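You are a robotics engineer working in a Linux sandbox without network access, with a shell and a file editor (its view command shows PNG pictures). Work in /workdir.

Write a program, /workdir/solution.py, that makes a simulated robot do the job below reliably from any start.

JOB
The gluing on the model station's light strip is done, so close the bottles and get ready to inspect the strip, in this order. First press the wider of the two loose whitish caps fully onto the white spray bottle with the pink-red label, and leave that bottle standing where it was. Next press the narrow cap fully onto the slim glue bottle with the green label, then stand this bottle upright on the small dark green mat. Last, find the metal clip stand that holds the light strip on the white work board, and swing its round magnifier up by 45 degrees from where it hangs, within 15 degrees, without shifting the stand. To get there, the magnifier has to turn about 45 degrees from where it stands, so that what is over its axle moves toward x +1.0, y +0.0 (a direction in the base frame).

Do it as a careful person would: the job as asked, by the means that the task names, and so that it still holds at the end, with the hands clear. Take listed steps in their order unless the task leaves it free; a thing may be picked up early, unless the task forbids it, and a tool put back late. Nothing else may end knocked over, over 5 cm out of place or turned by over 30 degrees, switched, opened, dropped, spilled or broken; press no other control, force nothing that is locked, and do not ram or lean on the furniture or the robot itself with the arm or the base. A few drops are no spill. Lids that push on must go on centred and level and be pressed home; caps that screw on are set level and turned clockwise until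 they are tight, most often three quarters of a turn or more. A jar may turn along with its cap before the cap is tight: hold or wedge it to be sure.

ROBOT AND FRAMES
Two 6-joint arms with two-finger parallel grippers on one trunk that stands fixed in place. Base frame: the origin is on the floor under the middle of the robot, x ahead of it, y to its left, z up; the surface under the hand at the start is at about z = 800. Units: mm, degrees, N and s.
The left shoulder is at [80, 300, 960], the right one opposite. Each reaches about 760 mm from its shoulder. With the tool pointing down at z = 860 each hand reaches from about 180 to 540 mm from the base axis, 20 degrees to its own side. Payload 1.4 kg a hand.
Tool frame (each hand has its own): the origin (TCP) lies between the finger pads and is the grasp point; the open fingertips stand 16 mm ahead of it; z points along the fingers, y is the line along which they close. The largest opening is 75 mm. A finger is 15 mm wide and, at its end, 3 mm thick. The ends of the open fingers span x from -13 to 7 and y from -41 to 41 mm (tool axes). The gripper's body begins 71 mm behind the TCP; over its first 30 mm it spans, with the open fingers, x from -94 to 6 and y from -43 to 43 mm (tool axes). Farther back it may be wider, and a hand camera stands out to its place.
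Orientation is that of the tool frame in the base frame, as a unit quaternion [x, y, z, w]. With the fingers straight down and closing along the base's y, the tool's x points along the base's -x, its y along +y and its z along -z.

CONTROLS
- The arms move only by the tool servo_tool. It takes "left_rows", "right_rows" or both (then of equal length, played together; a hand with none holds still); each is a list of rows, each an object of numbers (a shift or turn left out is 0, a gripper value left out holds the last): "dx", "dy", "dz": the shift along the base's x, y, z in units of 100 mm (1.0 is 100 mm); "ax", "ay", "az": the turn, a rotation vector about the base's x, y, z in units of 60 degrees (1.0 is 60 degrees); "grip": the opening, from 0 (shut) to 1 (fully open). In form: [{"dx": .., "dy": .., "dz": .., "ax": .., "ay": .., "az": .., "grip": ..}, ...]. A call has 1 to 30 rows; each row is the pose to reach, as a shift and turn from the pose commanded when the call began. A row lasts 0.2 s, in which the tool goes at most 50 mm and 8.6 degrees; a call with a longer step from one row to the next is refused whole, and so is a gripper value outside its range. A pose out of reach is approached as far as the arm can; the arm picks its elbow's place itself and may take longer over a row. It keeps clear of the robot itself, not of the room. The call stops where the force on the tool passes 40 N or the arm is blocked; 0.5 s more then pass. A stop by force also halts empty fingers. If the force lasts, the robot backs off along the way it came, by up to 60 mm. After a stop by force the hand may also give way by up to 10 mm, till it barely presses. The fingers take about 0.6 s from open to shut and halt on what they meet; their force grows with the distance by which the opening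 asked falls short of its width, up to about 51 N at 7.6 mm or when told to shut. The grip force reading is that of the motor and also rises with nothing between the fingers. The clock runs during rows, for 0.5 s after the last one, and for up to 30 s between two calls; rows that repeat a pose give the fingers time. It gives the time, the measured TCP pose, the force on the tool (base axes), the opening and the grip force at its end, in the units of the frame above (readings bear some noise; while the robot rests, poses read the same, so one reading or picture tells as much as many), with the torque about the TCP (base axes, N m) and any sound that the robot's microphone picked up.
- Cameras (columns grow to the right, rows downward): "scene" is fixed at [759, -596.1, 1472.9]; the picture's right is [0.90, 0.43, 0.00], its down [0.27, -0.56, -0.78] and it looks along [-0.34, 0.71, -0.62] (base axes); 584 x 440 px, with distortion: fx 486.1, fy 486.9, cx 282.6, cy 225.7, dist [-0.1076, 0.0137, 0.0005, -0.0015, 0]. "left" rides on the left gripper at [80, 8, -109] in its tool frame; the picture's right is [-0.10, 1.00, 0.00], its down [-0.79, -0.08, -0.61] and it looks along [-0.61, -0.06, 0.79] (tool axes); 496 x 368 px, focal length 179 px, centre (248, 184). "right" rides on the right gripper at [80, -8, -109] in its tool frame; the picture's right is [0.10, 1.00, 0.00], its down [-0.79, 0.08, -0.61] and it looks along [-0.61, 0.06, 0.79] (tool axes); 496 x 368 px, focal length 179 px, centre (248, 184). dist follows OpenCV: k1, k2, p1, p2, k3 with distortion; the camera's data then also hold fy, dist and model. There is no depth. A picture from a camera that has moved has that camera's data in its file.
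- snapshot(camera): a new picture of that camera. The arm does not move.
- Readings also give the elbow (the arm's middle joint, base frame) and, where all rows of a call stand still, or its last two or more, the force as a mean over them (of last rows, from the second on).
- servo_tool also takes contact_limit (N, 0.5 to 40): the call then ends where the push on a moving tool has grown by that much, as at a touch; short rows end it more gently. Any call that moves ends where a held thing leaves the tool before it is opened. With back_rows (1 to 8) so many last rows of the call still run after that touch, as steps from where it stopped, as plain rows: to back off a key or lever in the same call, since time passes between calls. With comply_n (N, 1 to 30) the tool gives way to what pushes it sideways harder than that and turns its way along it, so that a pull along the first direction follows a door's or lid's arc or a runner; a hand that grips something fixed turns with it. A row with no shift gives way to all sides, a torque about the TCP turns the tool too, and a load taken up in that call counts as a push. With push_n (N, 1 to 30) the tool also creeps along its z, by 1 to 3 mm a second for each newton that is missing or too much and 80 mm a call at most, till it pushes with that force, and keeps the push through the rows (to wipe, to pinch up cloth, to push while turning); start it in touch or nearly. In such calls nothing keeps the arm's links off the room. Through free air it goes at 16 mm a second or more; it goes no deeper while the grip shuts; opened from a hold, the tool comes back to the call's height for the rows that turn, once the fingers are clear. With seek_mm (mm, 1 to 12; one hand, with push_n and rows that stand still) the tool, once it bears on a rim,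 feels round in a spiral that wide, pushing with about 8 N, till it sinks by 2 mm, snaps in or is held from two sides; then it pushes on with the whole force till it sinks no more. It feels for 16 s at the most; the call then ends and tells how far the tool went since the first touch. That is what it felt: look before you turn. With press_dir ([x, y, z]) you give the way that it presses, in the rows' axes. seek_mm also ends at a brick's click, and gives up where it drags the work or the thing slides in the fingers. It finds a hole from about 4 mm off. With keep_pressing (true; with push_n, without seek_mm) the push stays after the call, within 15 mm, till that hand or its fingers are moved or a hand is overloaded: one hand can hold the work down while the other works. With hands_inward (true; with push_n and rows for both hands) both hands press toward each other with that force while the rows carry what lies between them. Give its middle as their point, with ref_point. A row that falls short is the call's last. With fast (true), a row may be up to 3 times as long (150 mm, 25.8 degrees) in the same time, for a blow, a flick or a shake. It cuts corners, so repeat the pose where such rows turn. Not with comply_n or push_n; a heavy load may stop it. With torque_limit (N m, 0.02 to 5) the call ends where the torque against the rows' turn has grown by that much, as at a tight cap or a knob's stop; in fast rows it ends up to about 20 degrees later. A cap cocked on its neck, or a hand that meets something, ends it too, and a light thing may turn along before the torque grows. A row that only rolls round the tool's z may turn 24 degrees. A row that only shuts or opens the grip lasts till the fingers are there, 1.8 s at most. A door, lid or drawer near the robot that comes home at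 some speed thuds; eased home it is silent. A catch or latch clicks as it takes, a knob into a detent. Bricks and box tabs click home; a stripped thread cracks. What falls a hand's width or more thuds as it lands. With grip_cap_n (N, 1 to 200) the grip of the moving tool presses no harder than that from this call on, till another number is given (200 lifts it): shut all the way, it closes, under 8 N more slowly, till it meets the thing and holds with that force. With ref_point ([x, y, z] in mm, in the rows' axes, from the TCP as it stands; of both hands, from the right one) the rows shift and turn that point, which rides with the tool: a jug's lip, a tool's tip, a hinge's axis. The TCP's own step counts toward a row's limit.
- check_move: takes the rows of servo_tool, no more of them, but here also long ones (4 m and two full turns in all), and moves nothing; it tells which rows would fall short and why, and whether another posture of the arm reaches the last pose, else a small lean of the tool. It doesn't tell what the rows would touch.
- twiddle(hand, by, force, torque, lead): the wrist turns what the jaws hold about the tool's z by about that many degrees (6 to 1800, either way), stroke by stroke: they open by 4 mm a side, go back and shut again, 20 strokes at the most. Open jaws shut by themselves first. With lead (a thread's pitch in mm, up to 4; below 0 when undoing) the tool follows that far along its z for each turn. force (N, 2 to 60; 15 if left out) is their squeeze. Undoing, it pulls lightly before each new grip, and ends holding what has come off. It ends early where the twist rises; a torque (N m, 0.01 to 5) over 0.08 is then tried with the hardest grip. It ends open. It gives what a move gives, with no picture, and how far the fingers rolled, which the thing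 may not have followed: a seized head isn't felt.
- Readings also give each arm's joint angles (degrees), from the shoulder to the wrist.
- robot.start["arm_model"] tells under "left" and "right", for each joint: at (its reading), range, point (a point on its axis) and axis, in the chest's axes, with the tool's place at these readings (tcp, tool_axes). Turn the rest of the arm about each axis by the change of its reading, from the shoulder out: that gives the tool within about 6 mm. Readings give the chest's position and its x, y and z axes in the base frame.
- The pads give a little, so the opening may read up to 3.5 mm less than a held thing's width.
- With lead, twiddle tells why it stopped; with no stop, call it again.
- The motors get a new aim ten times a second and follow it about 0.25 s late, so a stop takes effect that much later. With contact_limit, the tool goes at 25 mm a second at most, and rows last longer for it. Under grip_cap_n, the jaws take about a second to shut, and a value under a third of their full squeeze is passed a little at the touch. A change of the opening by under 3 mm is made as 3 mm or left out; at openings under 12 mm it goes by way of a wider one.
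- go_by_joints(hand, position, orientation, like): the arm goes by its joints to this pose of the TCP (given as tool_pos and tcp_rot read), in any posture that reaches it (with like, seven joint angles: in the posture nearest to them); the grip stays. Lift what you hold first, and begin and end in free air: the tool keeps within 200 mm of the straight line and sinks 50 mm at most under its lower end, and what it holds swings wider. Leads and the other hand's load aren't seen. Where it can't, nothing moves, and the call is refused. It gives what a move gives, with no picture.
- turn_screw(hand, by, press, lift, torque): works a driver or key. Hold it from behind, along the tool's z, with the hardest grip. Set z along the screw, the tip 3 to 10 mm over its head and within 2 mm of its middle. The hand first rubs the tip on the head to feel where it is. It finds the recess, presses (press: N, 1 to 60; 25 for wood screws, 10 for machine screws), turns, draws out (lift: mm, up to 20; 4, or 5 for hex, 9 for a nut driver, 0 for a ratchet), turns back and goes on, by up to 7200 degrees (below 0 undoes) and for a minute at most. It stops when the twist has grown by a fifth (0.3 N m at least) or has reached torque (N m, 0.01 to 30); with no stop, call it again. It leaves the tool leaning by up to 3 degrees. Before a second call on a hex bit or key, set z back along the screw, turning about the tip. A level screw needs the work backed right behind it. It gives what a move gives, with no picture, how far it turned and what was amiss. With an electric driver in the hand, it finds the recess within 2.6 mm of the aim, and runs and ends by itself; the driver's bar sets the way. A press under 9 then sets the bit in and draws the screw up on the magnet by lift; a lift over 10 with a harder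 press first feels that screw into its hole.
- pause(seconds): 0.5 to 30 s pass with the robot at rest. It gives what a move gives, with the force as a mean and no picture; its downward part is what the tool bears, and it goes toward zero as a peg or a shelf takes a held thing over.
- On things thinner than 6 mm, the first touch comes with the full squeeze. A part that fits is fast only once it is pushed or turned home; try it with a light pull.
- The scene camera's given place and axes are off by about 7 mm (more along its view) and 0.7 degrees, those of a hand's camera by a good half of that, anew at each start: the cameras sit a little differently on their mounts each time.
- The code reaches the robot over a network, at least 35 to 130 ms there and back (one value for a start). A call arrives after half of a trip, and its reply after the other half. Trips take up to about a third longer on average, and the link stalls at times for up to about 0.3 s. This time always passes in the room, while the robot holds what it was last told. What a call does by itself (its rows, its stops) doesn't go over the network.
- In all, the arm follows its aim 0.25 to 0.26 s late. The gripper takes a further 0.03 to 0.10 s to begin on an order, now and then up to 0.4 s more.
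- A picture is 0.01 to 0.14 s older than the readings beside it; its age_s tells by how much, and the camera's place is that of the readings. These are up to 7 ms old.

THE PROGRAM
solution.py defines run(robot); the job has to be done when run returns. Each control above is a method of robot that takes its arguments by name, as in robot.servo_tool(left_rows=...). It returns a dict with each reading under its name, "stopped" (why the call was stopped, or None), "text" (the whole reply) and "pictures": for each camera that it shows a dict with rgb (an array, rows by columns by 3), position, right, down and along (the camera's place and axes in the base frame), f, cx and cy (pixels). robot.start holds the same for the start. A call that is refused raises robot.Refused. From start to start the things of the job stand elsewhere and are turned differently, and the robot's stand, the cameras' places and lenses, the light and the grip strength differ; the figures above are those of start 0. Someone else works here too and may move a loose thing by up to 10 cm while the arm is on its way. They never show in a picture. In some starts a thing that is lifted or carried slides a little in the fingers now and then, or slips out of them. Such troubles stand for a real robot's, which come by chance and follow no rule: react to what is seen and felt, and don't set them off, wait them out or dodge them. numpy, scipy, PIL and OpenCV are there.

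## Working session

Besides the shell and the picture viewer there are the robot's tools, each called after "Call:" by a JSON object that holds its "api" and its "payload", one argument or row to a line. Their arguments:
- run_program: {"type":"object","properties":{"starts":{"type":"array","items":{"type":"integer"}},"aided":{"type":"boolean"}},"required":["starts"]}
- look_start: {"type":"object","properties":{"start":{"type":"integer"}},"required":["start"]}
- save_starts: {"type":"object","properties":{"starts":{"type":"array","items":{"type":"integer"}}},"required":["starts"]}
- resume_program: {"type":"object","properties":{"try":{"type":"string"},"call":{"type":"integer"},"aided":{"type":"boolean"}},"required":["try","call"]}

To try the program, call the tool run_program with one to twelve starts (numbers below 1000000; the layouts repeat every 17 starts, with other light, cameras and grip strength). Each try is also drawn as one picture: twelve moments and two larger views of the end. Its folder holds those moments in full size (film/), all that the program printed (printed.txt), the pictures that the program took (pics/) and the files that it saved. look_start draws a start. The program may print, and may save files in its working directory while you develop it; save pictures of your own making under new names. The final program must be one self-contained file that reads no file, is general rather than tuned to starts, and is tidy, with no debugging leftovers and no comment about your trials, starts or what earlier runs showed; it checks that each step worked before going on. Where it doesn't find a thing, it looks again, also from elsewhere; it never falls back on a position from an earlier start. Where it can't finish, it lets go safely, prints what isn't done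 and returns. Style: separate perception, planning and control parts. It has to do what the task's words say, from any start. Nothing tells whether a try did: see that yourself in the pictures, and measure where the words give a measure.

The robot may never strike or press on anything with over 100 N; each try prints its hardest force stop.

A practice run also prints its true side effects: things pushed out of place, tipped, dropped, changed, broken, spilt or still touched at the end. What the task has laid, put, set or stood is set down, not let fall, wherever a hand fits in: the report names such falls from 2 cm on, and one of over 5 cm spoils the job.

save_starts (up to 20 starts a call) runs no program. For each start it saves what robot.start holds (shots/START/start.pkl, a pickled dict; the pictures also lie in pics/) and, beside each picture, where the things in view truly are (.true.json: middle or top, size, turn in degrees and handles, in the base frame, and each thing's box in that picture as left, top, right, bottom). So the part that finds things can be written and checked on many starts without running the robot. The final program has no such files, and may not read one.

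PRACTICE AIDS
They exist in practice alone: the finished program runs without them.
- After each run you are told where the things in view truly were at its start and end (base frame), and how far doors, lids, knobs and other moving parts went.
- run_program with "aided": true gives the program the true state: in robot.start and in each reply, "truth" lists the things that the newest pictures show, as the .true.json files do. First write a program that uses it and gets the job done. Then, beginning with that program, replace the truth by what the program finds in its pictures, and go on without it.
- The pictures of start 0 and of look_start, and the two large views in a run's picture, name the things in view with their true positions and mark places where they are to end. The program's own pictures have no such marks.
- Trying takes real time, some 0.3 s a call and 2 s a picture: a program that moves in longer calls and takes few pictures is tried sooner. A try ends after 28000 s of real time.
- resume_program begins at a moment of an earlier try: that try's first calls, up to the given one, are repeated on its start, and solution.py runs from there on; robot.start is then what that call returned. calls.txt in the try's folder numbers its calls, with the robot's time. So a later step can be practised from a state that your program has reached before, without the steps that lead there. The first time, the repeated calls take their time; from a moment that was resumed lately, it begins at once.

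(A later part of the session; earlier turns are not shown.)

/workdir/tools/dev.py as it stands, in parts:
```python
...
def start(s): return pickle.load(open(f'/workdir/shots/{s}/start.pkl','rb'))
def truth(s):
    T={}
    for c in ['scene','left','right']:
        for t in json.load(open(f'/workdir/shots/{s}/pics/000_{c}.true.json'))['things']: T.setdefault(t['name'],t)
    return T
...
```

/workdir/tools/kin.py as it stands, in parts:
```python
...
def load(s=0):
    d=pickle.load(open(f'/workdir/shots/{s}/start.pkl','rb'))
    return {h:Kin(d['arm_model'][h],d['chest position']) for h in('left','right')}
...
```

```bash
cd /workdir && ls tools view runs; cat tools/dev.py tools/show.py tools/logger.py; cat tools/e7.py
```

```text
runs:
002_start0
003_start0
004_start0
005_start0
006_start0
007_start0
008_start0
009_start0
010_start0
011_start0

tools:
base.py
base2.py
calib.py
dev.py
e1.py
e2.py
e3.py
e4.py
e5.py
e6.py
e7.py
e8.py
kin.py
logger.py
manh.py
mont.py
pf.py
rect.py
rev.py
show.py
summ.py
t1.py
t10.py
t11.py
t12.py
t13.py
t2.py
t3.py
t4.py
t5.py
t6.py
t7.py
t8.py
t9.py

view:
a.png
b.png
scenes0.png
scenes1.png
scenes2.png
import sys,glob,pickle,json,os,time; sys.path.insert(0,'/workdir/tools')
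for f in sorted(glob.glob('/workdir/src/*.py')): exec(compile(open(f).read(),f,'exec'))
from show import pics, sheet
from PIL import Image
np.set_printoptions(precision=2,suppress=True,linewidth=200)
NAMES={'spray bottle':'glue activator bottle','glue bottle':'instant glue bottle','wide cap':'spray cap','narrow cap':'glue cap'}
def start(s): return pickle.load(open(f'/workdir/shots/{s}/start.pkl','rb'))
def truth(s):
    T={}
    for c in ['scene','left','right']:
        for t in json.load(open(f'/workdir/shots/{s}/pics/000_{c}.true.json'))['things']: T.setdefault(t['name'],t)
    return T
def draw(v,fits,pad=12,size=300,flip=True):
    uv=np.vstack([f.uv for f in fits]); H,W=v.colour.shape[:2]
    x0,y0=np.clip(uv.min(0)-pad,0,[W-10,H-10]).astype(int); x1,y1=np.clip(uv.max(0)+pad,10,[W,H]).astype(int)
    S=size/max(y1-y0,x1-x0)
    im=cv2.resize(np.clip(v.colour[y0:y1,x0:x1]*1.15,0,255).astype(np.uint8),None,fx=S,fy=S,interpolation=cv2.INTER_CUBIC)
    for f in fits:
        for p,w,s in zip(f.uv,f.w,v.sees(f.uv)):
            cv2.circle(im,tuple(np.round(((np.clip(p,-999,999)-[x0,y0]+.5)*S-.5)*16).astype(int).tolist()),12,(0,255,0) if w>0.3 else (0,0,255) if not s else (255,0,0),-1,cv2.LINE_AA,4)
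    return np.ascontiguousarray(im[::-1,::-1] if flip and v.dist is None else im)
def grid(ims,out,width=1900,labels=None):
    rows=[[]];x=0
    for k,i in enumerate(ims):
        i=np.ascontiguousarray(i)
        if labels: cv2.putText(i,str(labels[k]),(2,12),0,0.4,(255,255,255),1,cv2.LINE_AA)
        if x+i.shape[1]>width and rows[-1]: rows.append([]);x=0
        rows[-1].append(i);x+=i.shape[1]+3
    R=[]
    for r in rows:
        h=max(i.shape[0] for i in r); R.append(np.hstack([np.pad(i,((0,h-i.shape[0]+3),(0,3),(0,0))) for i in r]))
    w=max(r.shape[1] for r in R)
    Image.fromarray(np.vstack([np.pad(r,((0,0),(0,w-r.shape[1]),(0,0))) for r in R])).save(out)
import sys,pickle,numpy as np
from PIL import Image, ImageDraw
def pics(run):
    out=[];last={}
    for tag,rep in pickle.load(open(f'/workdir/runs/{run}/log.pkl','rb')):
        last={**last,**rep}
        for c,p in (rep.get('pictures') or {}).items(): out.append((tag,c,p,last))
    return out
def sheet(items,out,cols=3,scale=1.0,crop=None,rot=True):
    ims=[]
    for tag,c,p,*_ in items:
        i=Image.fromarray(p['rgb'])
        if rot and c!='scene': i=i.rotate(180)
        if crop: i=i.crop(crop)
        i=i.resize((int(i.width*scale),int(i.height*scale)),Image.BICUBIC)
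        ImageDraw.Draw(i).text((3,3),f'{tag} {c}',fill=(255,0,0)); ims.append(i)
    w=max(i.width for i in ims);h=max(i.height for i in ims)
    W=Image.new('RGB',(w*cols,h*((len(ims)+cols-1)//cols)))
    for k,i in enumerate(ims): W.paste(i,((k%cols)*w,(k//cols)*h))
    W.save(out)


import pickle, traceback
np.set_printoptions(precision=2,suppress=True,linewidth=200)
class Logger:
    def __init__(s,robot):
        s._r=robot; s.start=robot.start; s.Refused=robot.Refused; s.log=[('start',robot.start)]; s.tag=None; s.T={}; s.args=[None]; s._t(robot.start)
    def _t(s,rep):
        for t in rep.get('truth') or []: s.T[t['name']]=t
    def __getattr__(s,n):
        f=getattr(s._r,n)
        def call(**kw):
            rep=f(**kw); s._t(rep); s.log.append((f'{len(s.log)}'+(f'_{s.tag}' if s.tag else ''),rep)); s.args.append((n,kw)); return rep
        return call
    def true(s,n):
        t=s.T[n]; return np.array([*t['centre'][:2],t['foot_top_z'][0]],float)
    def save(s): pickle.dump(s.log,open('log.pkl','wb')); pickle.dump(s.args,open('args.pkl','wb'))
def radial(h,p): return yaw_of(np.array(p[:2])-[60,300 if h=='left' else -300])
def extra(rep): return [l for l in rep['text'].split('\n') if not l.startswith(('left_','right_','time','chest','left joints','right joints'))]
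def run(robot):
    robot=Logger(robot)
    try: main(robot)
    finally: robot.save()
def main(robot):
    A={h:Arm(robot,h) for h in('left','right')}
    for h,a in A.items():
        a.calibrate_camera(robot.start['pictures'][h])
    home={}
    for h,a in A.items():
        home[h]=a.solve(a.pose[0]+[0,0,90],tool_rotation(0,20)); a.travel([home[h]])
    for job in JOBS:
        cap(robot,A,*job)
        for h,a in A.items():
            a.travel([a.solve(a.pose[0]*[1,1,0]+[0,0,980],a.pose[1]),home[h]],opening=75)
def cap(robot,A,HAND,BN,CN,BS,CS,GH,SEAT,P,GRIP,STEPS,LEVELS,BIAS):
    a=A[HAND]; o=A['left' if HAND=='right' else 'right']
    bt=robot.true(BN); ct=robot.true(CN); yb=radial(HAND,bt); yc=radial(HAND,ct)
    def st(tag):
        print(tag,len(robot.log)-1,'w',a.opening,'F',a.reply.get(HAND+'_mean force',a.force),extra(a.reply),[(robot.T[k]['centre'],robot.T[k].get('tilt')) for k in(BN,CN)])
    def seeb(g,**kw):
        pic=robot.snapshot(camera=a.name)['pictures'][a.name]
        for k in range(2):
            v=a.look(pic); f=fit_body(v,BS,g,**kw)
            if k==0 and f.quality>0.5: a.learn_plumb(f)
        print('  bottle',f.foot,'tilt',np.degrees(f.axis[:2]),'q %.2f'%f.quality,'off',a.offsets[3:]); return v,f
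    a.travel([a.solve(bt+[0,0,BS.height+45],tool_rotation(yb,P))]); v,B=seeb(bt,search=25)
    R=tool_rotation(yc,P); u=heading(yc)
    a.travel([a.solve(ct+[0,0,160],R),a.solve(ct+[0,0,60],R)],opening=45)
    C=Sighting(CS,ct)
    for dz in (20,0,0):
        v=a.look(); C=fit_body(v,CS,C.foot,search=20 if dz==20 else 6,tilt_sd=0.5); print('  cap',C.foot,'q %.2f'%C.quality,'rel',(C.foot-a.pose[0])@np.array([u,np.cross(UP,u),UP]).T)
        a.slide(C.foot-4*u+UP*(GH+dz),R)
    v=a.look(); C=fit_body(v,CS,C.foot,search=4,tilt_sd=0.5); print('  cap',C.foot,'q %.2f'%C.quality,'rel',(C.foot-a.pose[0])@np.array([u,np.cross(UP,u),UP]).T)
    a.grip(0,grip_cap_n=GRIP); st('gripped'); print(a.reply[HAND+'_finger_force'])
    p,Rt=a.pose; held=(C.foot-p)@Rt; held[1]=0; hax=UP@Rt
    def seec(v):
        p,Rt=a.pose; f=fit_body(v,CS,p+Rt@held,Rt@hax,search=0,tilt_sd=4,shift_sd=3); print('  held',(f.foot-p)@Rt,'vs',held,'ax',f.axis@Rt,'q %.2f seen %.2f'%(f.quality,f.seen)); return f
    robot.tag='held'; seec(a.look())
    a.slide(a.pose[0]+[0,0,20]); st('lifted'); f=seec(a.look()); held=(f.foot-a.pose[0])@a.pose[1]
    R=tool_rotation(yb,P); u=heading(yb); F=np.array([u,np.cross(UP,u),UP])
    a.travel([a.solve(a.pose[0]*[1,1,0]+[0,0,975],a.pose[1]),a.solve(B.foot+UP*(BS.height+20)-R@held,R)]); st('over')
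    yo=radial(o.name,bt); 
    for po in (35,45,55):
        w=[o.solve(bt-heading(yo)*130+UP*170,tool_rotation(yo,po)),o.solve(bt-heading(yo)*110+UP*(BS.height+35),tool_rotation(yo,po))]
        if all(x is not None for x in w): o.travel(w); break
    bias=np.array(BIAS)@F
    for h in (8,4):
        robot.tag=f'h{h}'
        v,B=seeb(B.foot,search=8); seec(v); p,Rt=a.pose; print('  err',F@(p+Rt@held-B.point(BS.height)))
        a.slide(B.point(BS.height)+UP*h-R@held+bias,R)
    v,B=seeb(B.foot,search=8); p,Rt=a.pose; print('  err',F@(p+Rt@held-B.point(BS.height))); o.look(); st('aligned')
    seat=B.point(SEAT)
    for h in STEPS:
        robot.tag=f'h{h}'
        r=a.slide(seat+UP*h-R@held+bias,R); p,Rt=a.pose; print('  at',F@(p+Rt@held-seat),r); a.look(); o.look(); st('down')
    p0,R0=a.pose
    for f in LEVELS:
        robot.tag=f'f{f}'
        p=np.r_[p0[:2],a.pose[0][2]]; q=a.solve(p,R0); aim=q+a.bend_for(q,p+R0@held,-UP*f)
        r=a.play(a.rows_between(a.aim,aim,8)+[aim]*3); p,Rt=a.pose; print('  f',f,'at',F@(p+Rt@held-seat),'turn',F@turn_of(Rt@R0.T),r); 
        if f in SHOT: a.look(); o.look()
        st('   ')
        if r or np.linalg.norm(level(p-p0))>10: break
    aim=a.solve(*a.pose); a.play(a.rows_between(a.aim,aim,8)+[aim]*3); p,Rt=a.pose; print('  eased',F@(p+Rt@held-seat))
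    robot.tag='eased'; a.look(); o.look(); st('eased')
    a.grip(45); st('open'); a.slide(a.pose[0]+UP*40); robot.tag='end'; a.look(); o.look(); st('end')
SHOT=(4,8,12,16,20)
JOBS=[('right','glue activator bottle','spray cap',SPRAY_BOTTLE,SPRAY_CAP,25,98,30,20,(14,8),(1,2,4,6,8,10,12,14,16,20),(0,0,0)),
      ('left','instant glue bottle','glue cap',GLUE_BOTTLE,GLUE_CAP,21,77.5,30,20,(12,7),(1,2,4,6,8,10,12,14,16,20),(0,0,0))]
```

```bash
cd /workdir && cat tools/e8.py; cat tools/t13.py; cat shots/0/pics/000_scene.true.json 2>/dev/null | head -c 6000; ls shots/0 shots/0/pics
```

```text
import copy
RING=Shape('ring',[(29.9,0),(29.9,8)])
NRM=heading(140)*np.cos(np.radians(35))+UP*np.sin(np.radians(35)); HINGE=unit(np.array([0.04,1,0]))
def see_ring(v,c,n,search):
    cc,q=fit_ring(v,c+3*n,n,search); return Sighting(RING,cc-7*n,n,q)
def main(robot):
    a=Arm(robot,'left'); a.calibrate_camera(robot.start['pictures']['left'])
    bt=robot.true('instant glue bottle'); BS=GLUE_BOTTLE
    a.travel([a.solve(a.pose[0]+[0,0,90],tool_rotation(0,20)),a.solve(bt+[0,0,BS.height+45],tool_rotation(radial('left',bt),45))])
    pic=robot.snapshot(camera=a.name)['pictures'][a.name]
    f=fit_body(a.look(pic),BS,bt,search=25); a.learn_plumb(f); print(a.offsets,f.quality)
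    c=np.array(robot.T['magnifier']['centre']); arm=c-robot.T['magnifier']['pivot']
    def st(tag):
        T=robot.T; s=T['helping-hands stand']
        print(tag,len(robot.log)-1,'tcp',a.pose[0],'w',a.opening,a.reply['left_finger_force'],'F',a.reply.get('left_mean force',a.force),extra(a.reply),'ang',T['magnifier']['now'],T['magnifier']['centre'],'stand',s['centre'],s['yaw'],s['tilt'],T['stand cross bar']['now'])
    R=tool_rotation(-40,58); z=R[:,2]
    a.travel([a.solve(c-z*70+UP*50,R),a.solve(c-z*60,R)])
    for d in (35,20,-2):
        robot.tag=f'd{d}'; f=see_ring(a.look(),c,NRM,20); c=f.middle; print('ring',c,f.axis,f.quality,f.seen,(c-a.pose[0])@R)
        a.slide(c-z*d+R[:,0]*3,R); st('near')
    robot.tag='at'; f=see_ring(a.look(),c,NRM,5); c=f.middle; print('ring',c,f.axis,f.quality,f.seen,(c-a.pose[0])@R)
    a.grip(0,grip_cap_n=GRIP); a.look(); st('gripped')
    p0,R0=a.pose; rel=(c-p0)@R0; pivot=c-arm; g0=R0[:,1]
    for th in (5,10,15,20,30,40,45):
        M=turn(HINGE*th); g=M@g0; cc=pivot+M@arm
        for pitch in range(58,90,2):
            zz=tool_rotation(yaw_of(g)-90,pitch)[:,2]
            ax=unit(np.cross(UP,g)); zz=turn(g*(90-pitch))@(-ax); Rn=np.array([np.cross(g,zz),g,zz]).T
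            if a.solve(cc-Rn@rel,Rn) is not None: break
        r=a.slide(cc-Rn@rel,Rn,step=3); a.play([a.aim]*3); robot.tag=f't{th}'; a.look(); print(th,pitch,r,'goal',cc-Rn@rel); st('  ')
    a.grip(75); a.look(); st('open'); a.slide(a.pose[0]-a.pose[1][:,2]*50); a.look(); robot.snapshot(camera='scene'); st('back')
GRIP=6
from dev import *
for s in range(17):
    S=start(s);T=truth(s); v=View(S['pictures']['scene']); t=time.time(); o=f'{s:2d} '
    for sh in(SPRAY.bottle,GLUE.bottle,SPRAY.cap,GLUE.cap):
        sc=scan_bench(v,sh,BENCH_MIDDLE,BENCH_REACH); c=np.array(T[NAMES[sh.name]]['centre']); e=length(level(sc[0].foot-c))
        alt=next(m for m in sc if length(m.foot-sc[0].foot)>30)
        o+='| %3.0f %.2f/%.2f '%(e,sc[0].quality,alt.quality)+('!' if e>25 else ' ')
        if sc[0].quality>0.45: v.cover_body(sc[0],2)
    m=find_mat(v); print(o,m.middle-T['small craft mat']['centre'],yaw_of(m.across),'%.1fs'%(time.time()-t))
{"time_s": 0.0, "things": [{"name": "glue activator bottle", "centre": [414.0, -14.0, 852.0], "size": [36.0, 36.0, 104.0], "yaw": -167.0, "tilt": 0, "foot_top_z": [800.0, 904.0], "box": [238, 237, 258, 286]}, {"name": "instant glue bottle", "centre": [475.0, 125.0, 847.0], "size": [26.0, 26.0, 95.0], "yaw": 54.0, "tilt": 0, "foot_top_z": [800.0, 895.0], "box": [300, 211, 313, 251]}, {"name": "small craft mat", "centre": [654.0, -22.0, 803.0], "size": [230.0, 114.0, 2.0], "yaw": -90.0, "tilt": 0, "foot_top_z": [802.0, 804.0], "box": [310, 273, 412, 386]}, {"name": "magnifier", "centre": [669.0, 135.0, 856.0], "handles": [[702.0, 134.0, 871.0]], "moves": "turns", "axis": [0.04, 1.0, 0.0], "pivot": [738.0, 132.0, 881.0], "now": -0.2, "shut_open": [-5.0, 95.0], "box": [383, 243, 441, 260]}, {"name": "glue cap", "centre": [490.0, 230.0, 811.0], "size":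 [12.0, 11.0, 23.0], "yaw": -90.0, "tilt": 0, "foot_top_z": [800.0, 823.0], "box": [328, 212, 334, 223]}, {"name": "spray cap", "centre": [500.0, -110.0, 814.0], "size": [22.0, 22.0, 28.0], "yaw": -90.0, "tilt": 0, "foot_top_z": [800.0, 828.0], "box": [259, 317, 272, 336]}, {"name": "activator spray button", "centre": [414.0, -14.0, 915.0], "moves": "slides", "axis": [0.0, 0.0, -1.0], "now": -0.0, "shut_open": [0.0, 5.0], "box": [243, 230, 250, 240]}, {"name": "notched model roof", "centre": [670.0, 400.0, 810.0], "size": [116.0, 155.0, 21.0], "yaw": -84.0, "tilt": 0, "foot_top_z": [800.0, 821.0], "box": [390, 183, 460, 224]}, {"name": "spare-clamp wing nut", "centre": [739.0, 219.0, 863.0], "handles": [[739.0, 221.0, 865.0]], "moves": "turns", "axis": [0.15, -0.63, -0.76], "pivot": [740.0, 217.0, 860.0], "now": -0.0, "shut_open": [-180.0, 90.0]}, {"name": "model entrance steps", "centre": [630.0, 560.0, 806.0], "size": [70.0, 40.0, 12.0], "yaw": -86.0, "tilt": 0, "foot_top_z": [800.0, 812.0], "box": [415, 158, 434, 175]}, {"name": "magnifier wing nut", "centre": [725.0, 131.0, 886.0], "handles": [[725.0, 130.0, 889.0]], "moves": "turns", "axis": [0.25, 0.26, -0.93], "pivot": [726.0, 132.0, 883.0], "now": 0.0, "shut_open": [-180.0, 90.0], "box": [427, 246, 437, 252]}, {"name": "model wall panel", "centre": [510.0, -650.0, 801.0], "size": [110.0, 70.0, 2.0], "yaw": -90.0, "tilt": 0, "foot_top_z": [800.0, 802.0]}, {"name": "stand cross bar", "centre": [750.0, 147.0, 876.0], "handles": [[745.0, 180.0, 866.0]], "moves": "turns", "axis": [0.0, 0.0, 1.0], "pivot": [740.0, 136.0, 873.0], "now": -0.0, "shut_open": [-60.0, 60.0], "box": [437, 232, 454, 271]}, {"name": "helping-hands stand", "centre": [750.0, 136.0, 851.0], "size": [52.0, 49.0, 54.0], "yaw": -91.0, "tilt": 0, "foot_top_z":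 [824.0, 878.0], "box": [423, 256, 454, 288]}, {"name": "green circuit board", "centre": [725.0, 502.0, 801.0], "size": [50.0, 34.0, 2.0], "yaw": -98.0, "tilt": 0, "foot_top_z": [800.0, 802.0], "box": [446, 181, 465, 194]}, {"name": "pliers handle", "centre": [744.0, -114.0, 828.0], "moves": "turns", "axis": [0.0, 0.0, -1.0], "pivot": [775.0, -99.0, 824.0], "now": 34.0, "shut_open": [0.0, 50.0], "box": [372, 364, 450, 381]}]}shots/0:
pics
start.pkl

shots/0/pics:
000_left.json
000_left.png
000_left.true.json
000_right.json
000_right.png
000_right.true.json
000_scene.json
000_scene.png
000_scene.true.json
```

View /workdir/start0/pics/000_scene.png

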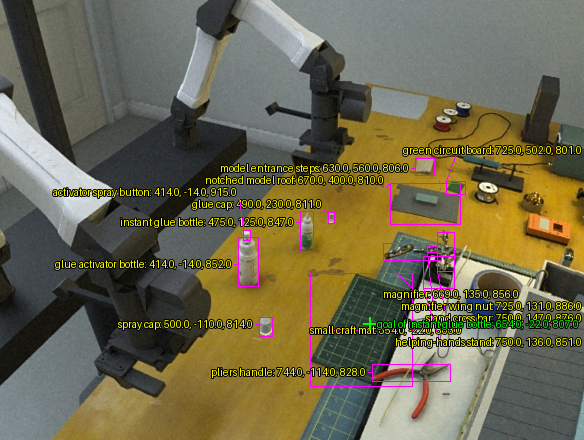

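```bash
cd /workdir/tools && cat > t14.py <<'E'
from dev import *
for s in range(17):
    T=truth(s); o=f'{s:2d} '
    for n in ['glue activator bottle','spray cap','instant glue bottle','glue cap','small craft mat','magnifier']:
        o+=' %s'%(tuple(int(x) for x in T[n]['centre'][:2]),) if n in T else ' (--)'
    m=T['magnifier']; o+=f" matyaw {T['small craft mat']['yaw']} ax {m['axis']} piv {np.array(m['centre'])-m['pivot']} now {m['now']}"
    print(o)
S=start(0); print(S.keys()); print(S['arm_model']['left']); print(S['text'][:1500])
E
python t14.py
```

```text
 0  (414, -14) (500, -110) (475, 125) (490, 230) (654, -22) (669, 135) matyaw -90.0 ax [0.04, 1.0, 0.0] piv [-69.   3. -25.] now -0.2
 1  (381, -11) (450, -110) (495, 239) (440, 230) (604, -22) (619, 135) matyaw -90.0 ax [0.04, 1.0, 0.0] piv [-69.   3. -25.] now -0.2
 2  (342, -36) (400, -210) (426, 149) (390, 130) (554, -122) (569, 35) matyaw -90.0 ax [0.04, 1.0, 0.0] piv [-69.   3. -25.] now -0.2
 3  (384, -147) (500, -210) (574, 111) (490, 130) (654, -122) (669, 35) matyaw -90.0 ax [0.04, 1.0, 0.0] piv [-69.   3. -25.] now -0.2
 4  (385, -43) (500, -210) (512, 81) (490, 130) (654, -122) (669, 35) matyaw -90.0 ax [0.04, 1.0, 0.0] piv [-69.   3. -25.] now -0.2
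 5  (385, 63) (450, -160) (451, 4) (440, 180) (604, -72) (619, 85) matyaw -90.0 ax [0.04, 1.0, 0.0] piv [-69.   3. -25.] now -0.2
 6  (380, -148) (450, -210) (519, 170) (440, 130) (604, -122) (619, 35) matyaw -90.0 ax [0.04, 1.0, 0.0] piv [-69.   3. -25.] now -0.2
 7  (506, 77) (500, -110) (443, 177) (490, 230) (654, -22) (669, 135) matyaw -90.0 ax [0.04, 1.0, 0.0] piv [-69.   3. -25.] now -0.2
 8  (312, -140) (400, -160) (300, 123) (390, 180) (554, -72) (569, 85) matyaw -90.0 ax [0.04, 1.0, 0.0] piv [-69.   3. -25.] now -0.2
 9  (370, -41) (450, -160) (396, 194) (440, 180) (604, -72) (619, 85) matyaw -90.0 ax [0.04, 1.0, 0.0] piv [-69.   3. -25.] now -0.2
10  (416, 60) (400, -160) (344, 225) (390, 180) (554, -72) (569, 85) matyaw -90.0 ax [0.04, 1.0, 0.0] piv [-69.   3. -25.] now -0.2
11  (413, -62) (500, -160) (430, 89) (490, 180) (654, -72) (669, 85) matyaw -90.0 ax [0.04, 1.0, 0.0] piv [-69.   3. -25.] now -0.2
12  (452, -108) (400, -110) (328, 183) (390, 230) (554, -22) (569, 135) matyaw -90.0 ax [0.04, 1.0, 0.0] piv [-69.   3. -25.] now -0.2
13  (392, 65) (450, -110) (451, 268) (440, 230) (604, -22) (619, 135) matyaw -90.0 ax [0.04, 1.0, 0.0] piv [-69.   3. -25.] now -0.2
14  (481, -115) (450, -210) (396, 95) (440, 130) (604, -122) (619, 35) matyaw -90.0 ax [0.04, 1.0, 0.0] piv [-69.   3. -25.] now -0.2
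15  (403, -72) (500, -160) (483, 129) (490, 180) (654, -72) (669, 85) matyaw -90.0 ax [0.04, 1.0, 0.0] piv [-69.   3. -25.] now -0.2
16  (477, -102) (500, -210) (527, 192) (490, 130) (654, -122) (669, 35) matyaw -90.0 ax [0.04, 1.0, 0.0] piv [-69.   3. -25.] now -0.2
dict_keys(['stopped', 'text', 'time', 'left_tool_pos', 'left_tcp_rot', 'left_wrist_force', 'left_torque', 'left_gripper_width', 'left_finger_force', 'left_joint angles', 'left_elbow', 'right_tool_pos', 'right_tcp_rot', 'right_wrist_force', 'right_torque', 'right_gripper_width', 'right_finger_force', 'right_joint angles', 'right_elbow', 'chest position', 'chest axes', 'pictures', 'arm_model'])
{'at': [0.3, 26.71, 0.0, 93.21, 60.12, 90.01, -0.35], 'range': [[-148.0, 173.0], [-88.0, 118.0], [0.0, 0.0], [2.0, 175.0], [-88.0, 88.0], [2.0, 178.0], [-118.0, 118.0]], 'point': [[60.0, 300.0, -40.9], [80.0, 299.9, 0.0], [80.0, 299.9, 0.0], [198.7, 299.3, 235.8], [440.9, 298.0, 165.6], [480.4, 297.8, 91.6], [440.8, 298.0, 56.3]], 'axis': [[0.0, 0.0, -1.0], [0.0052, 1.0, 0.0], [0.0, 0.0, 0.0], [0.0052, 1.0, 0.0], [0.0052, 1.0, 0.0], [1.0, -0.0052, -0.0009], [0.0009, -0.0002, 1.0]], 'slides': [False, False, False, False, False, False, False], 'tcp': [396.7, 298.5, -74.7], 'tool_axes': [[-0.9999, 0.0113, 0.0009], [0.0113, 0.9999, 0.0001], [-0.0009, 0.0002, -1.0]]}
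time: 0.0
left_tool_pos: [396.5, 298.4, 885.1]
left_tcp_rot: [0.005, 1.0, 0.0, -0.001]
left_wrist_force: [-0.8, 0.1, 0.1]
left_torque: [0.03, 0.04, 0.02]
left_gripper_width: 75.0
left_finger_force: 0.0
left_joint angles: [0.3, 26.7, 0.0, 93.2, 60.1, 90.0, -0.4]
left_elbow: [199.0, 298.9, 1195.9]
right_tool_pos: [393.4, -303.0, 884.2]
right_tcp_rot: [0.0, 1.0, -0.004, -0.008]
right_wrist_force: [0.2, -0.1, -0.6]
right_torque: [-0.01, -0.01, 0.01]
right_gripper_width: 75.0
right_finger_force: 0.1
right_joint angles: [-0.3, 26.8, 0.0, 93.4, 60.6, 90.5, -0.3]
right_elbow: [199.2, -300.9, 1195.9]
chest position: [-0.0, -0.2, 960.1]
chest axes: [[1.0, 0.0, 0.0], [0.0, 1.0, 0.0], [0.0, 0.0, 1.0]]
```

View /workdir/view/scenes0.png

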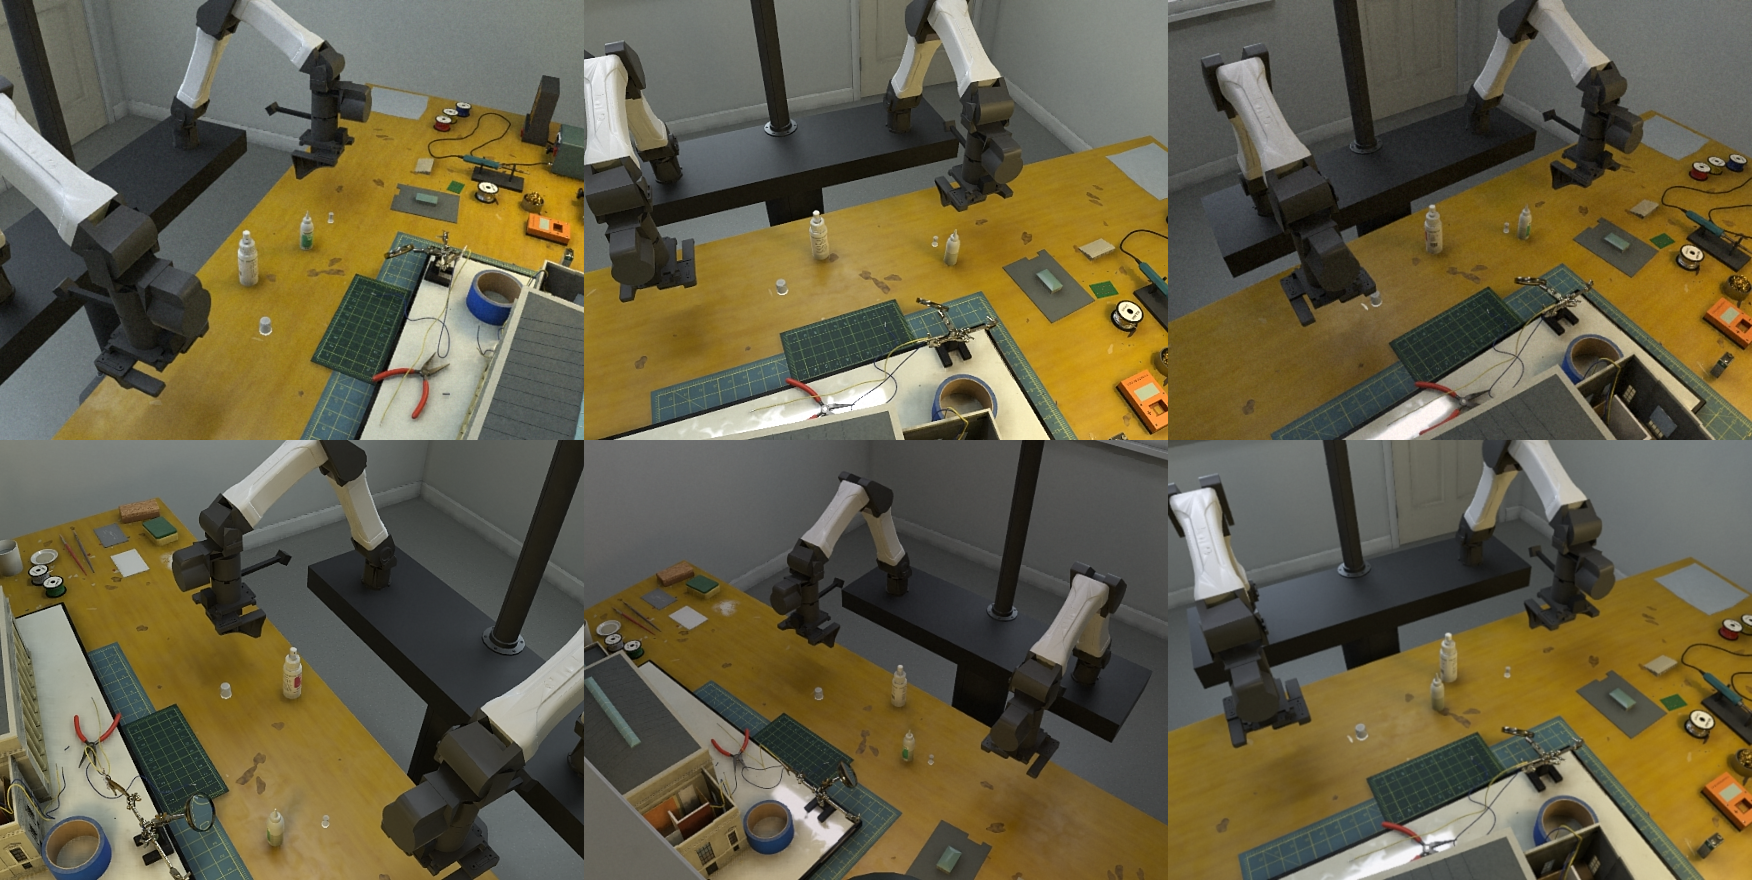

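```bash
cd /workdir && cut -c1-230 runs/009_start0/printed.txt | grep -v '^    [0-9]* w' | head -90; python - <<'E'
import pickle
L=pickle.load(open('runs/009_start0/log.pkl','rb'))
for t,r in L:
    if r.get('heard'): print(t,repr(r['heard']),[l for l in r['text'].split('\n') if 'heard' in l])
print([k for k in L[3][1]],[k for k in L[2][1]])
E
```

```text
  bottle [423.72 -14.34 797.55] tilt [0.19 0.16] q 0.74 off [-2.71 -0.55  0.31]
  cap [ 512.78 -108.65  793.02] q 0.86 rel [ 11.44  -4.18 -74.11]
  cap [ 514.29 -107.33  792.83] q 0.88 rel [  4.46   1.   -45.62]
  cap [ 514.13 -105.    792.49] q 0.88 rel [  6.     1.65 -26.27]
  cap [ 514.11 -104.9   792.67] q 0.86 rel [  4.88   0.14 -25.4 ]
gripped 13 w 19.4 F [-2.72, -1.61, 0.35] [] [([414.0, -14.0, 852.0], 0), ([499.0, -108.0, 814.0], 1)]
19.4
  held [10.12 -0.13 23.36] vs [ 9.64  0.   24.11] ax [-0.5   0.02 -0.87] q 0.87 seen 0.59
lifted 15 w 19.4 F [ 0.5 -0.4 -2.4] [] [([414.0, -14.0, 852.0], 0), ([497.0, -109.0, 830.0], 1)]
  held [10.33 -0.03 23.18] vs [ 9.64  0.   24.11] ax [-0.51  0.01 -0.86] q 0.90 seen 0.58
over 17 w 19.4 F [3.2 3.2 0.2] [] [([414.0, -14.0, 852.0], 0), ([411.0, -17.0, 954.0], 1)]
  bottle [423.5  -14.71 798.21] tilt [0. 0.] q 0.81 off [-2.69 -0.54  0.31]
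  held [10.65 -0.03 22.66] vs [10.33 -0.03 23.18] ax [-0.51 -0.02 -0.86] q 0.82 seen 0.58
  err [ 0.65 -0.09 16.06]
  bottle [423.2  -14.73 797.89] tilt [-0.02 -0.01] q 0.72 off [-2.69 -0.53  0.31]
  held [10.32 -0.17 23.09] vs [10.33 -0.03 23.18] ax [-0.5  -0.   -0.87] q 0.67 seen 0.58
  err [0.66 0.02 7.55]
  bottle [423.57 -14.53 797.76] tilt [-0.02  0.03] q 0.71 off [-2.7  -0.56  0.33]
  err [-0.37  0.71  4.7 ]
aligned 24 w 19.4 F [2.7 2.6 2. ] [] [([414.0, -14.0, 852.0], 0), ([410.0, -17.0, 943.0], 0)]
  at [ 5.69 -1.52 19.86] None
down 27 w 19.4 F [1.4 1.6 3. ] [] [([416.0, -13.0, 853.0], 2), ([414.0, -14.0, 935.0], 2)]
  at [2.41 0.65 7.42] None
down 30 w 19.4 F [-2.8 -2.9  0.3] [] [([414.0, -14.0, 852.0], 1), ([412.0, -16.0, 923.0], 1)]
  f 1 at [ 1.49 -0.43  6.55] turn [-0.1   0.3  -0.18] None
  f 2 at [-0.53 -0.2   3.16] turn [-0.12  0.66 -0.08] None
  f 4 at [-1.65 -0.32 -1.24] turn [-0.12  0.66 -0.08] None
  f 6 at [ 0.79  0.17 -2.4 ] turn [-0.24  0.08  0.04] None
  f 8 at [ 2.18  0.03 -2.74] turn [-0.22 -0.19  0.09] None
  f 10 at [ 2.34 -0.28 -3.25] turn [-0.32 -0.16  0.06] None
  f 12 at [ 1.96 -0.32 -3.81] turn [-0.34  0.12  0.01] None
  f 14 at [ 1.47 -0.91 -5.45] turn [-0.41  0.26 -0.01] None
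  f 16 at [ 1.19 -0.46 -5.96] turn [-0.51  0.3  -0.04] None
  f 20 at [-0.84 -2.05 -8.25] turn [-0.5   0.67 -0.08] None
  eased [ 5.4  -0.81 -3.65]
eased 53 w 19.4 F [-0.84, -0.57, 0.61] [] [([414.0, -14.0, 852.0], 0), ([414.0, -14.0, 912.0], 0)]
open 54 w 45.4 F [0.74, 0.73, 0.48] [] [([414.0, -14.0, 852.0], 0), ([414.0, -14.0, 912.0], 0)]
end 57 w 45.4 F [ 2.2  2.4 -1.4] [] [([414.0, -14.0, 852.0], 0), ([414.0, -14.0, 912.0], 0)]
  bottle [477.77 129.51 798.68] tilt [ 0.14 -0.03] q 0.92 off [-0.76  1.27 -0.72]
  cap [493.1  235.42 797.26] q 0.85 rel [ -0.17   5.36 -68.72]
  cap [494.05 235.23 796.05] q 0.80 rel [  4.45   1.01 -41.87]
  cap [494.15 235.22 796.28] q 0.88 rel [  4.66  -1.42 -21.22]
  cap [494.02 233.44 796.67] q 0.87 rel [  5.25  -0.98 -19.53]
gripped 70 w 10.7 F [-1.25, 0.17, 0.98] [] [([475.0, 125.0, 847.0], 0), ([490.0, 230.0, 811.0], 1)]
22.5
  held [ 3.66 -0.52 18.86] vs [ 3.13  0.   18.86] ax [-0.48  0.03 -0.88] q 0.75 seen 0.47
lifted 72 w 10.7 F [-0.7  0.6 -1.4] [] [([475.0, 125.0, 847.0], 0), ([489.0, 231.0, 829.0], 1)]
  held [ 3.68 -0.57 18.8 ] vs [ 3.13  0.   18.86] ax [-0.48  0.02 -0.88] q 0.72 seen 0.50
over 74 w 10.7 F [0.7 1.1 1.5] [] [([475.0, 125.0, 847.0], 0), ([473.0, 127.0, 935.0], 1)]
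  bottle [477.47 130.1  798.53] tilt [0.04 0.01] q 0.93 off [-0.8   1.28 -0.78]
  held [ 6.39  0.39 14.17] vs [ 3.68 -0.57 18.8 ] ax [-0.52 -0.05 -0.85] q 0.67 seen 0.49
  err [ 0.58  0.52 26.99]
  bottle [477.56 129.81 797.83] tilt [-0.01  0.02] q 0.90 off [-0.79  1.3  -0.78]
  held [ 3.55 -0.24 19.11] vs [ 3.68 -0.57 18.8 ] ax [-0.49  0.02 -0.87] q 0.70 seen 0.50
  err [-0.22  0.14  8.27]
  bottle [477.83 129.79 798.09] tilt [-0.06  0.06] q 0.93 off [-0.76  1.33 -0.8 ]
  err [-0.6  -0.3   3.59]
aligned 81 w 10.7 F [-0.1  1.5  2. ] [] [([475.0, 125.0, 847.0], 0), ([473.0, 126.0, 911.0], 1)]
  at [ 0.43  1.45 10.82] None
down 84 w 10.7 F [0.4 0.2 1.7] [] [([475.0, 125.0, 848.0], 0), ([474.0, 127.0, 901.0], 1)]
  at [ 0.25 -1.06  5.89] None
down 87 w 10.7 F [-3.2  1.2  0.1] [] [([474.0, 125.0, 848.0], 1), ([473.0, 126.0, 896.0], 1)]
  f 1 at [-0.67 -0.41  5.49] turn [0.04 0.04 0.27] None
  f 2 at [-4.95 -0.5   1.34] turn [0.03 1.   0.06] None
  f 4 at [-3.35 -0.16 -0.7 ] turn [0.07 0.64 0.17] None
  f 6 at [-2.63  0.02 -1.38] turn [0.09 0.53 0.18] None
  f 8 at [-1.45  0.06 -2.22] turn [0.19 0.18 0.07] None
  f 10 at [-2.07  0.58 -4.17] turn [ 0.18  0.41 -0.05] None
  f 12 at [-2.15  0.76 -5.07] turn [ 0.18  0.41 -0.05] None
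  f 14 at [-2.57  1.51 -5.27] turn [0.25 0.46 0.11] None
  f 16 at [-3.49  0.69 -6.  ] turn [ 0.24  0.68 -0.01] None
  f 20 at [-4.19  0.46 -6.98] turn [ 0.28  1.17 -0.1 ] None
  eased [ 0.35  0.33 -2.69]
eased 110 w 9.7 F [-1.13, 0.51, 0.99] ['heard: pop'] [([475.0, 125.0, 847.0], 0), ([475.0, 125.0, 888.0], 1)]
open 111 w 44.7 F [1.59, -0.43, 0.78] ['heard: snap'] [([475.0, 125.0, 847.0], 0), ([475.0, 125.0, 888.0], 0)]
end 114 w 44.7 F [ 0.3 -1.  -2. ] [] [([475.0, 125.0, 847.0], 0), ([475.0, 125.0, 888.0], 0)]
44_f14 'snap' ['heard: snap']
97_f10 'snap' ['heard: snap']
108_f20 'pop' ['heard: pop']
111_eased 'snap' ['heard: snap']
['stopped', 'text', 'time', 'left_tool_pos', 'left_tcp_rot', 'left_wrist_force', 'left_torque', 'left_gripper_width', 'left_finger_force', 'left_joint angles', 'left_elbow', 'right_tool_pos', 'right_tcp_rot', 'right_wrist_force', 'right_torque', 'right_gripper_width', 'right_finger_force', 'right_joint angles', 'right_elbow', "right joints allow a turn about the tool's z of", 'chest position', 'chest axes', 'truth', 'pictures'] ['stopped', 'text', 'time', 'left_tool_pos', 'left_tcp_rot', 'left_wrist_force', 'left_torque', 'left_gripper_width', 'left_finger_force', 'left_joint angles', 'left_elbow', 'right_tool_pos', 'right_tcp_rot', 'right_wrist_force', 'right_torque', 'right_gripper_width', 'right_finger_force', 'right_joint angles', 'right_elbow', "right joints allow a turn about the tool's z of", 'chest position', 'chest axes', 'truth', 'pictures']
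```

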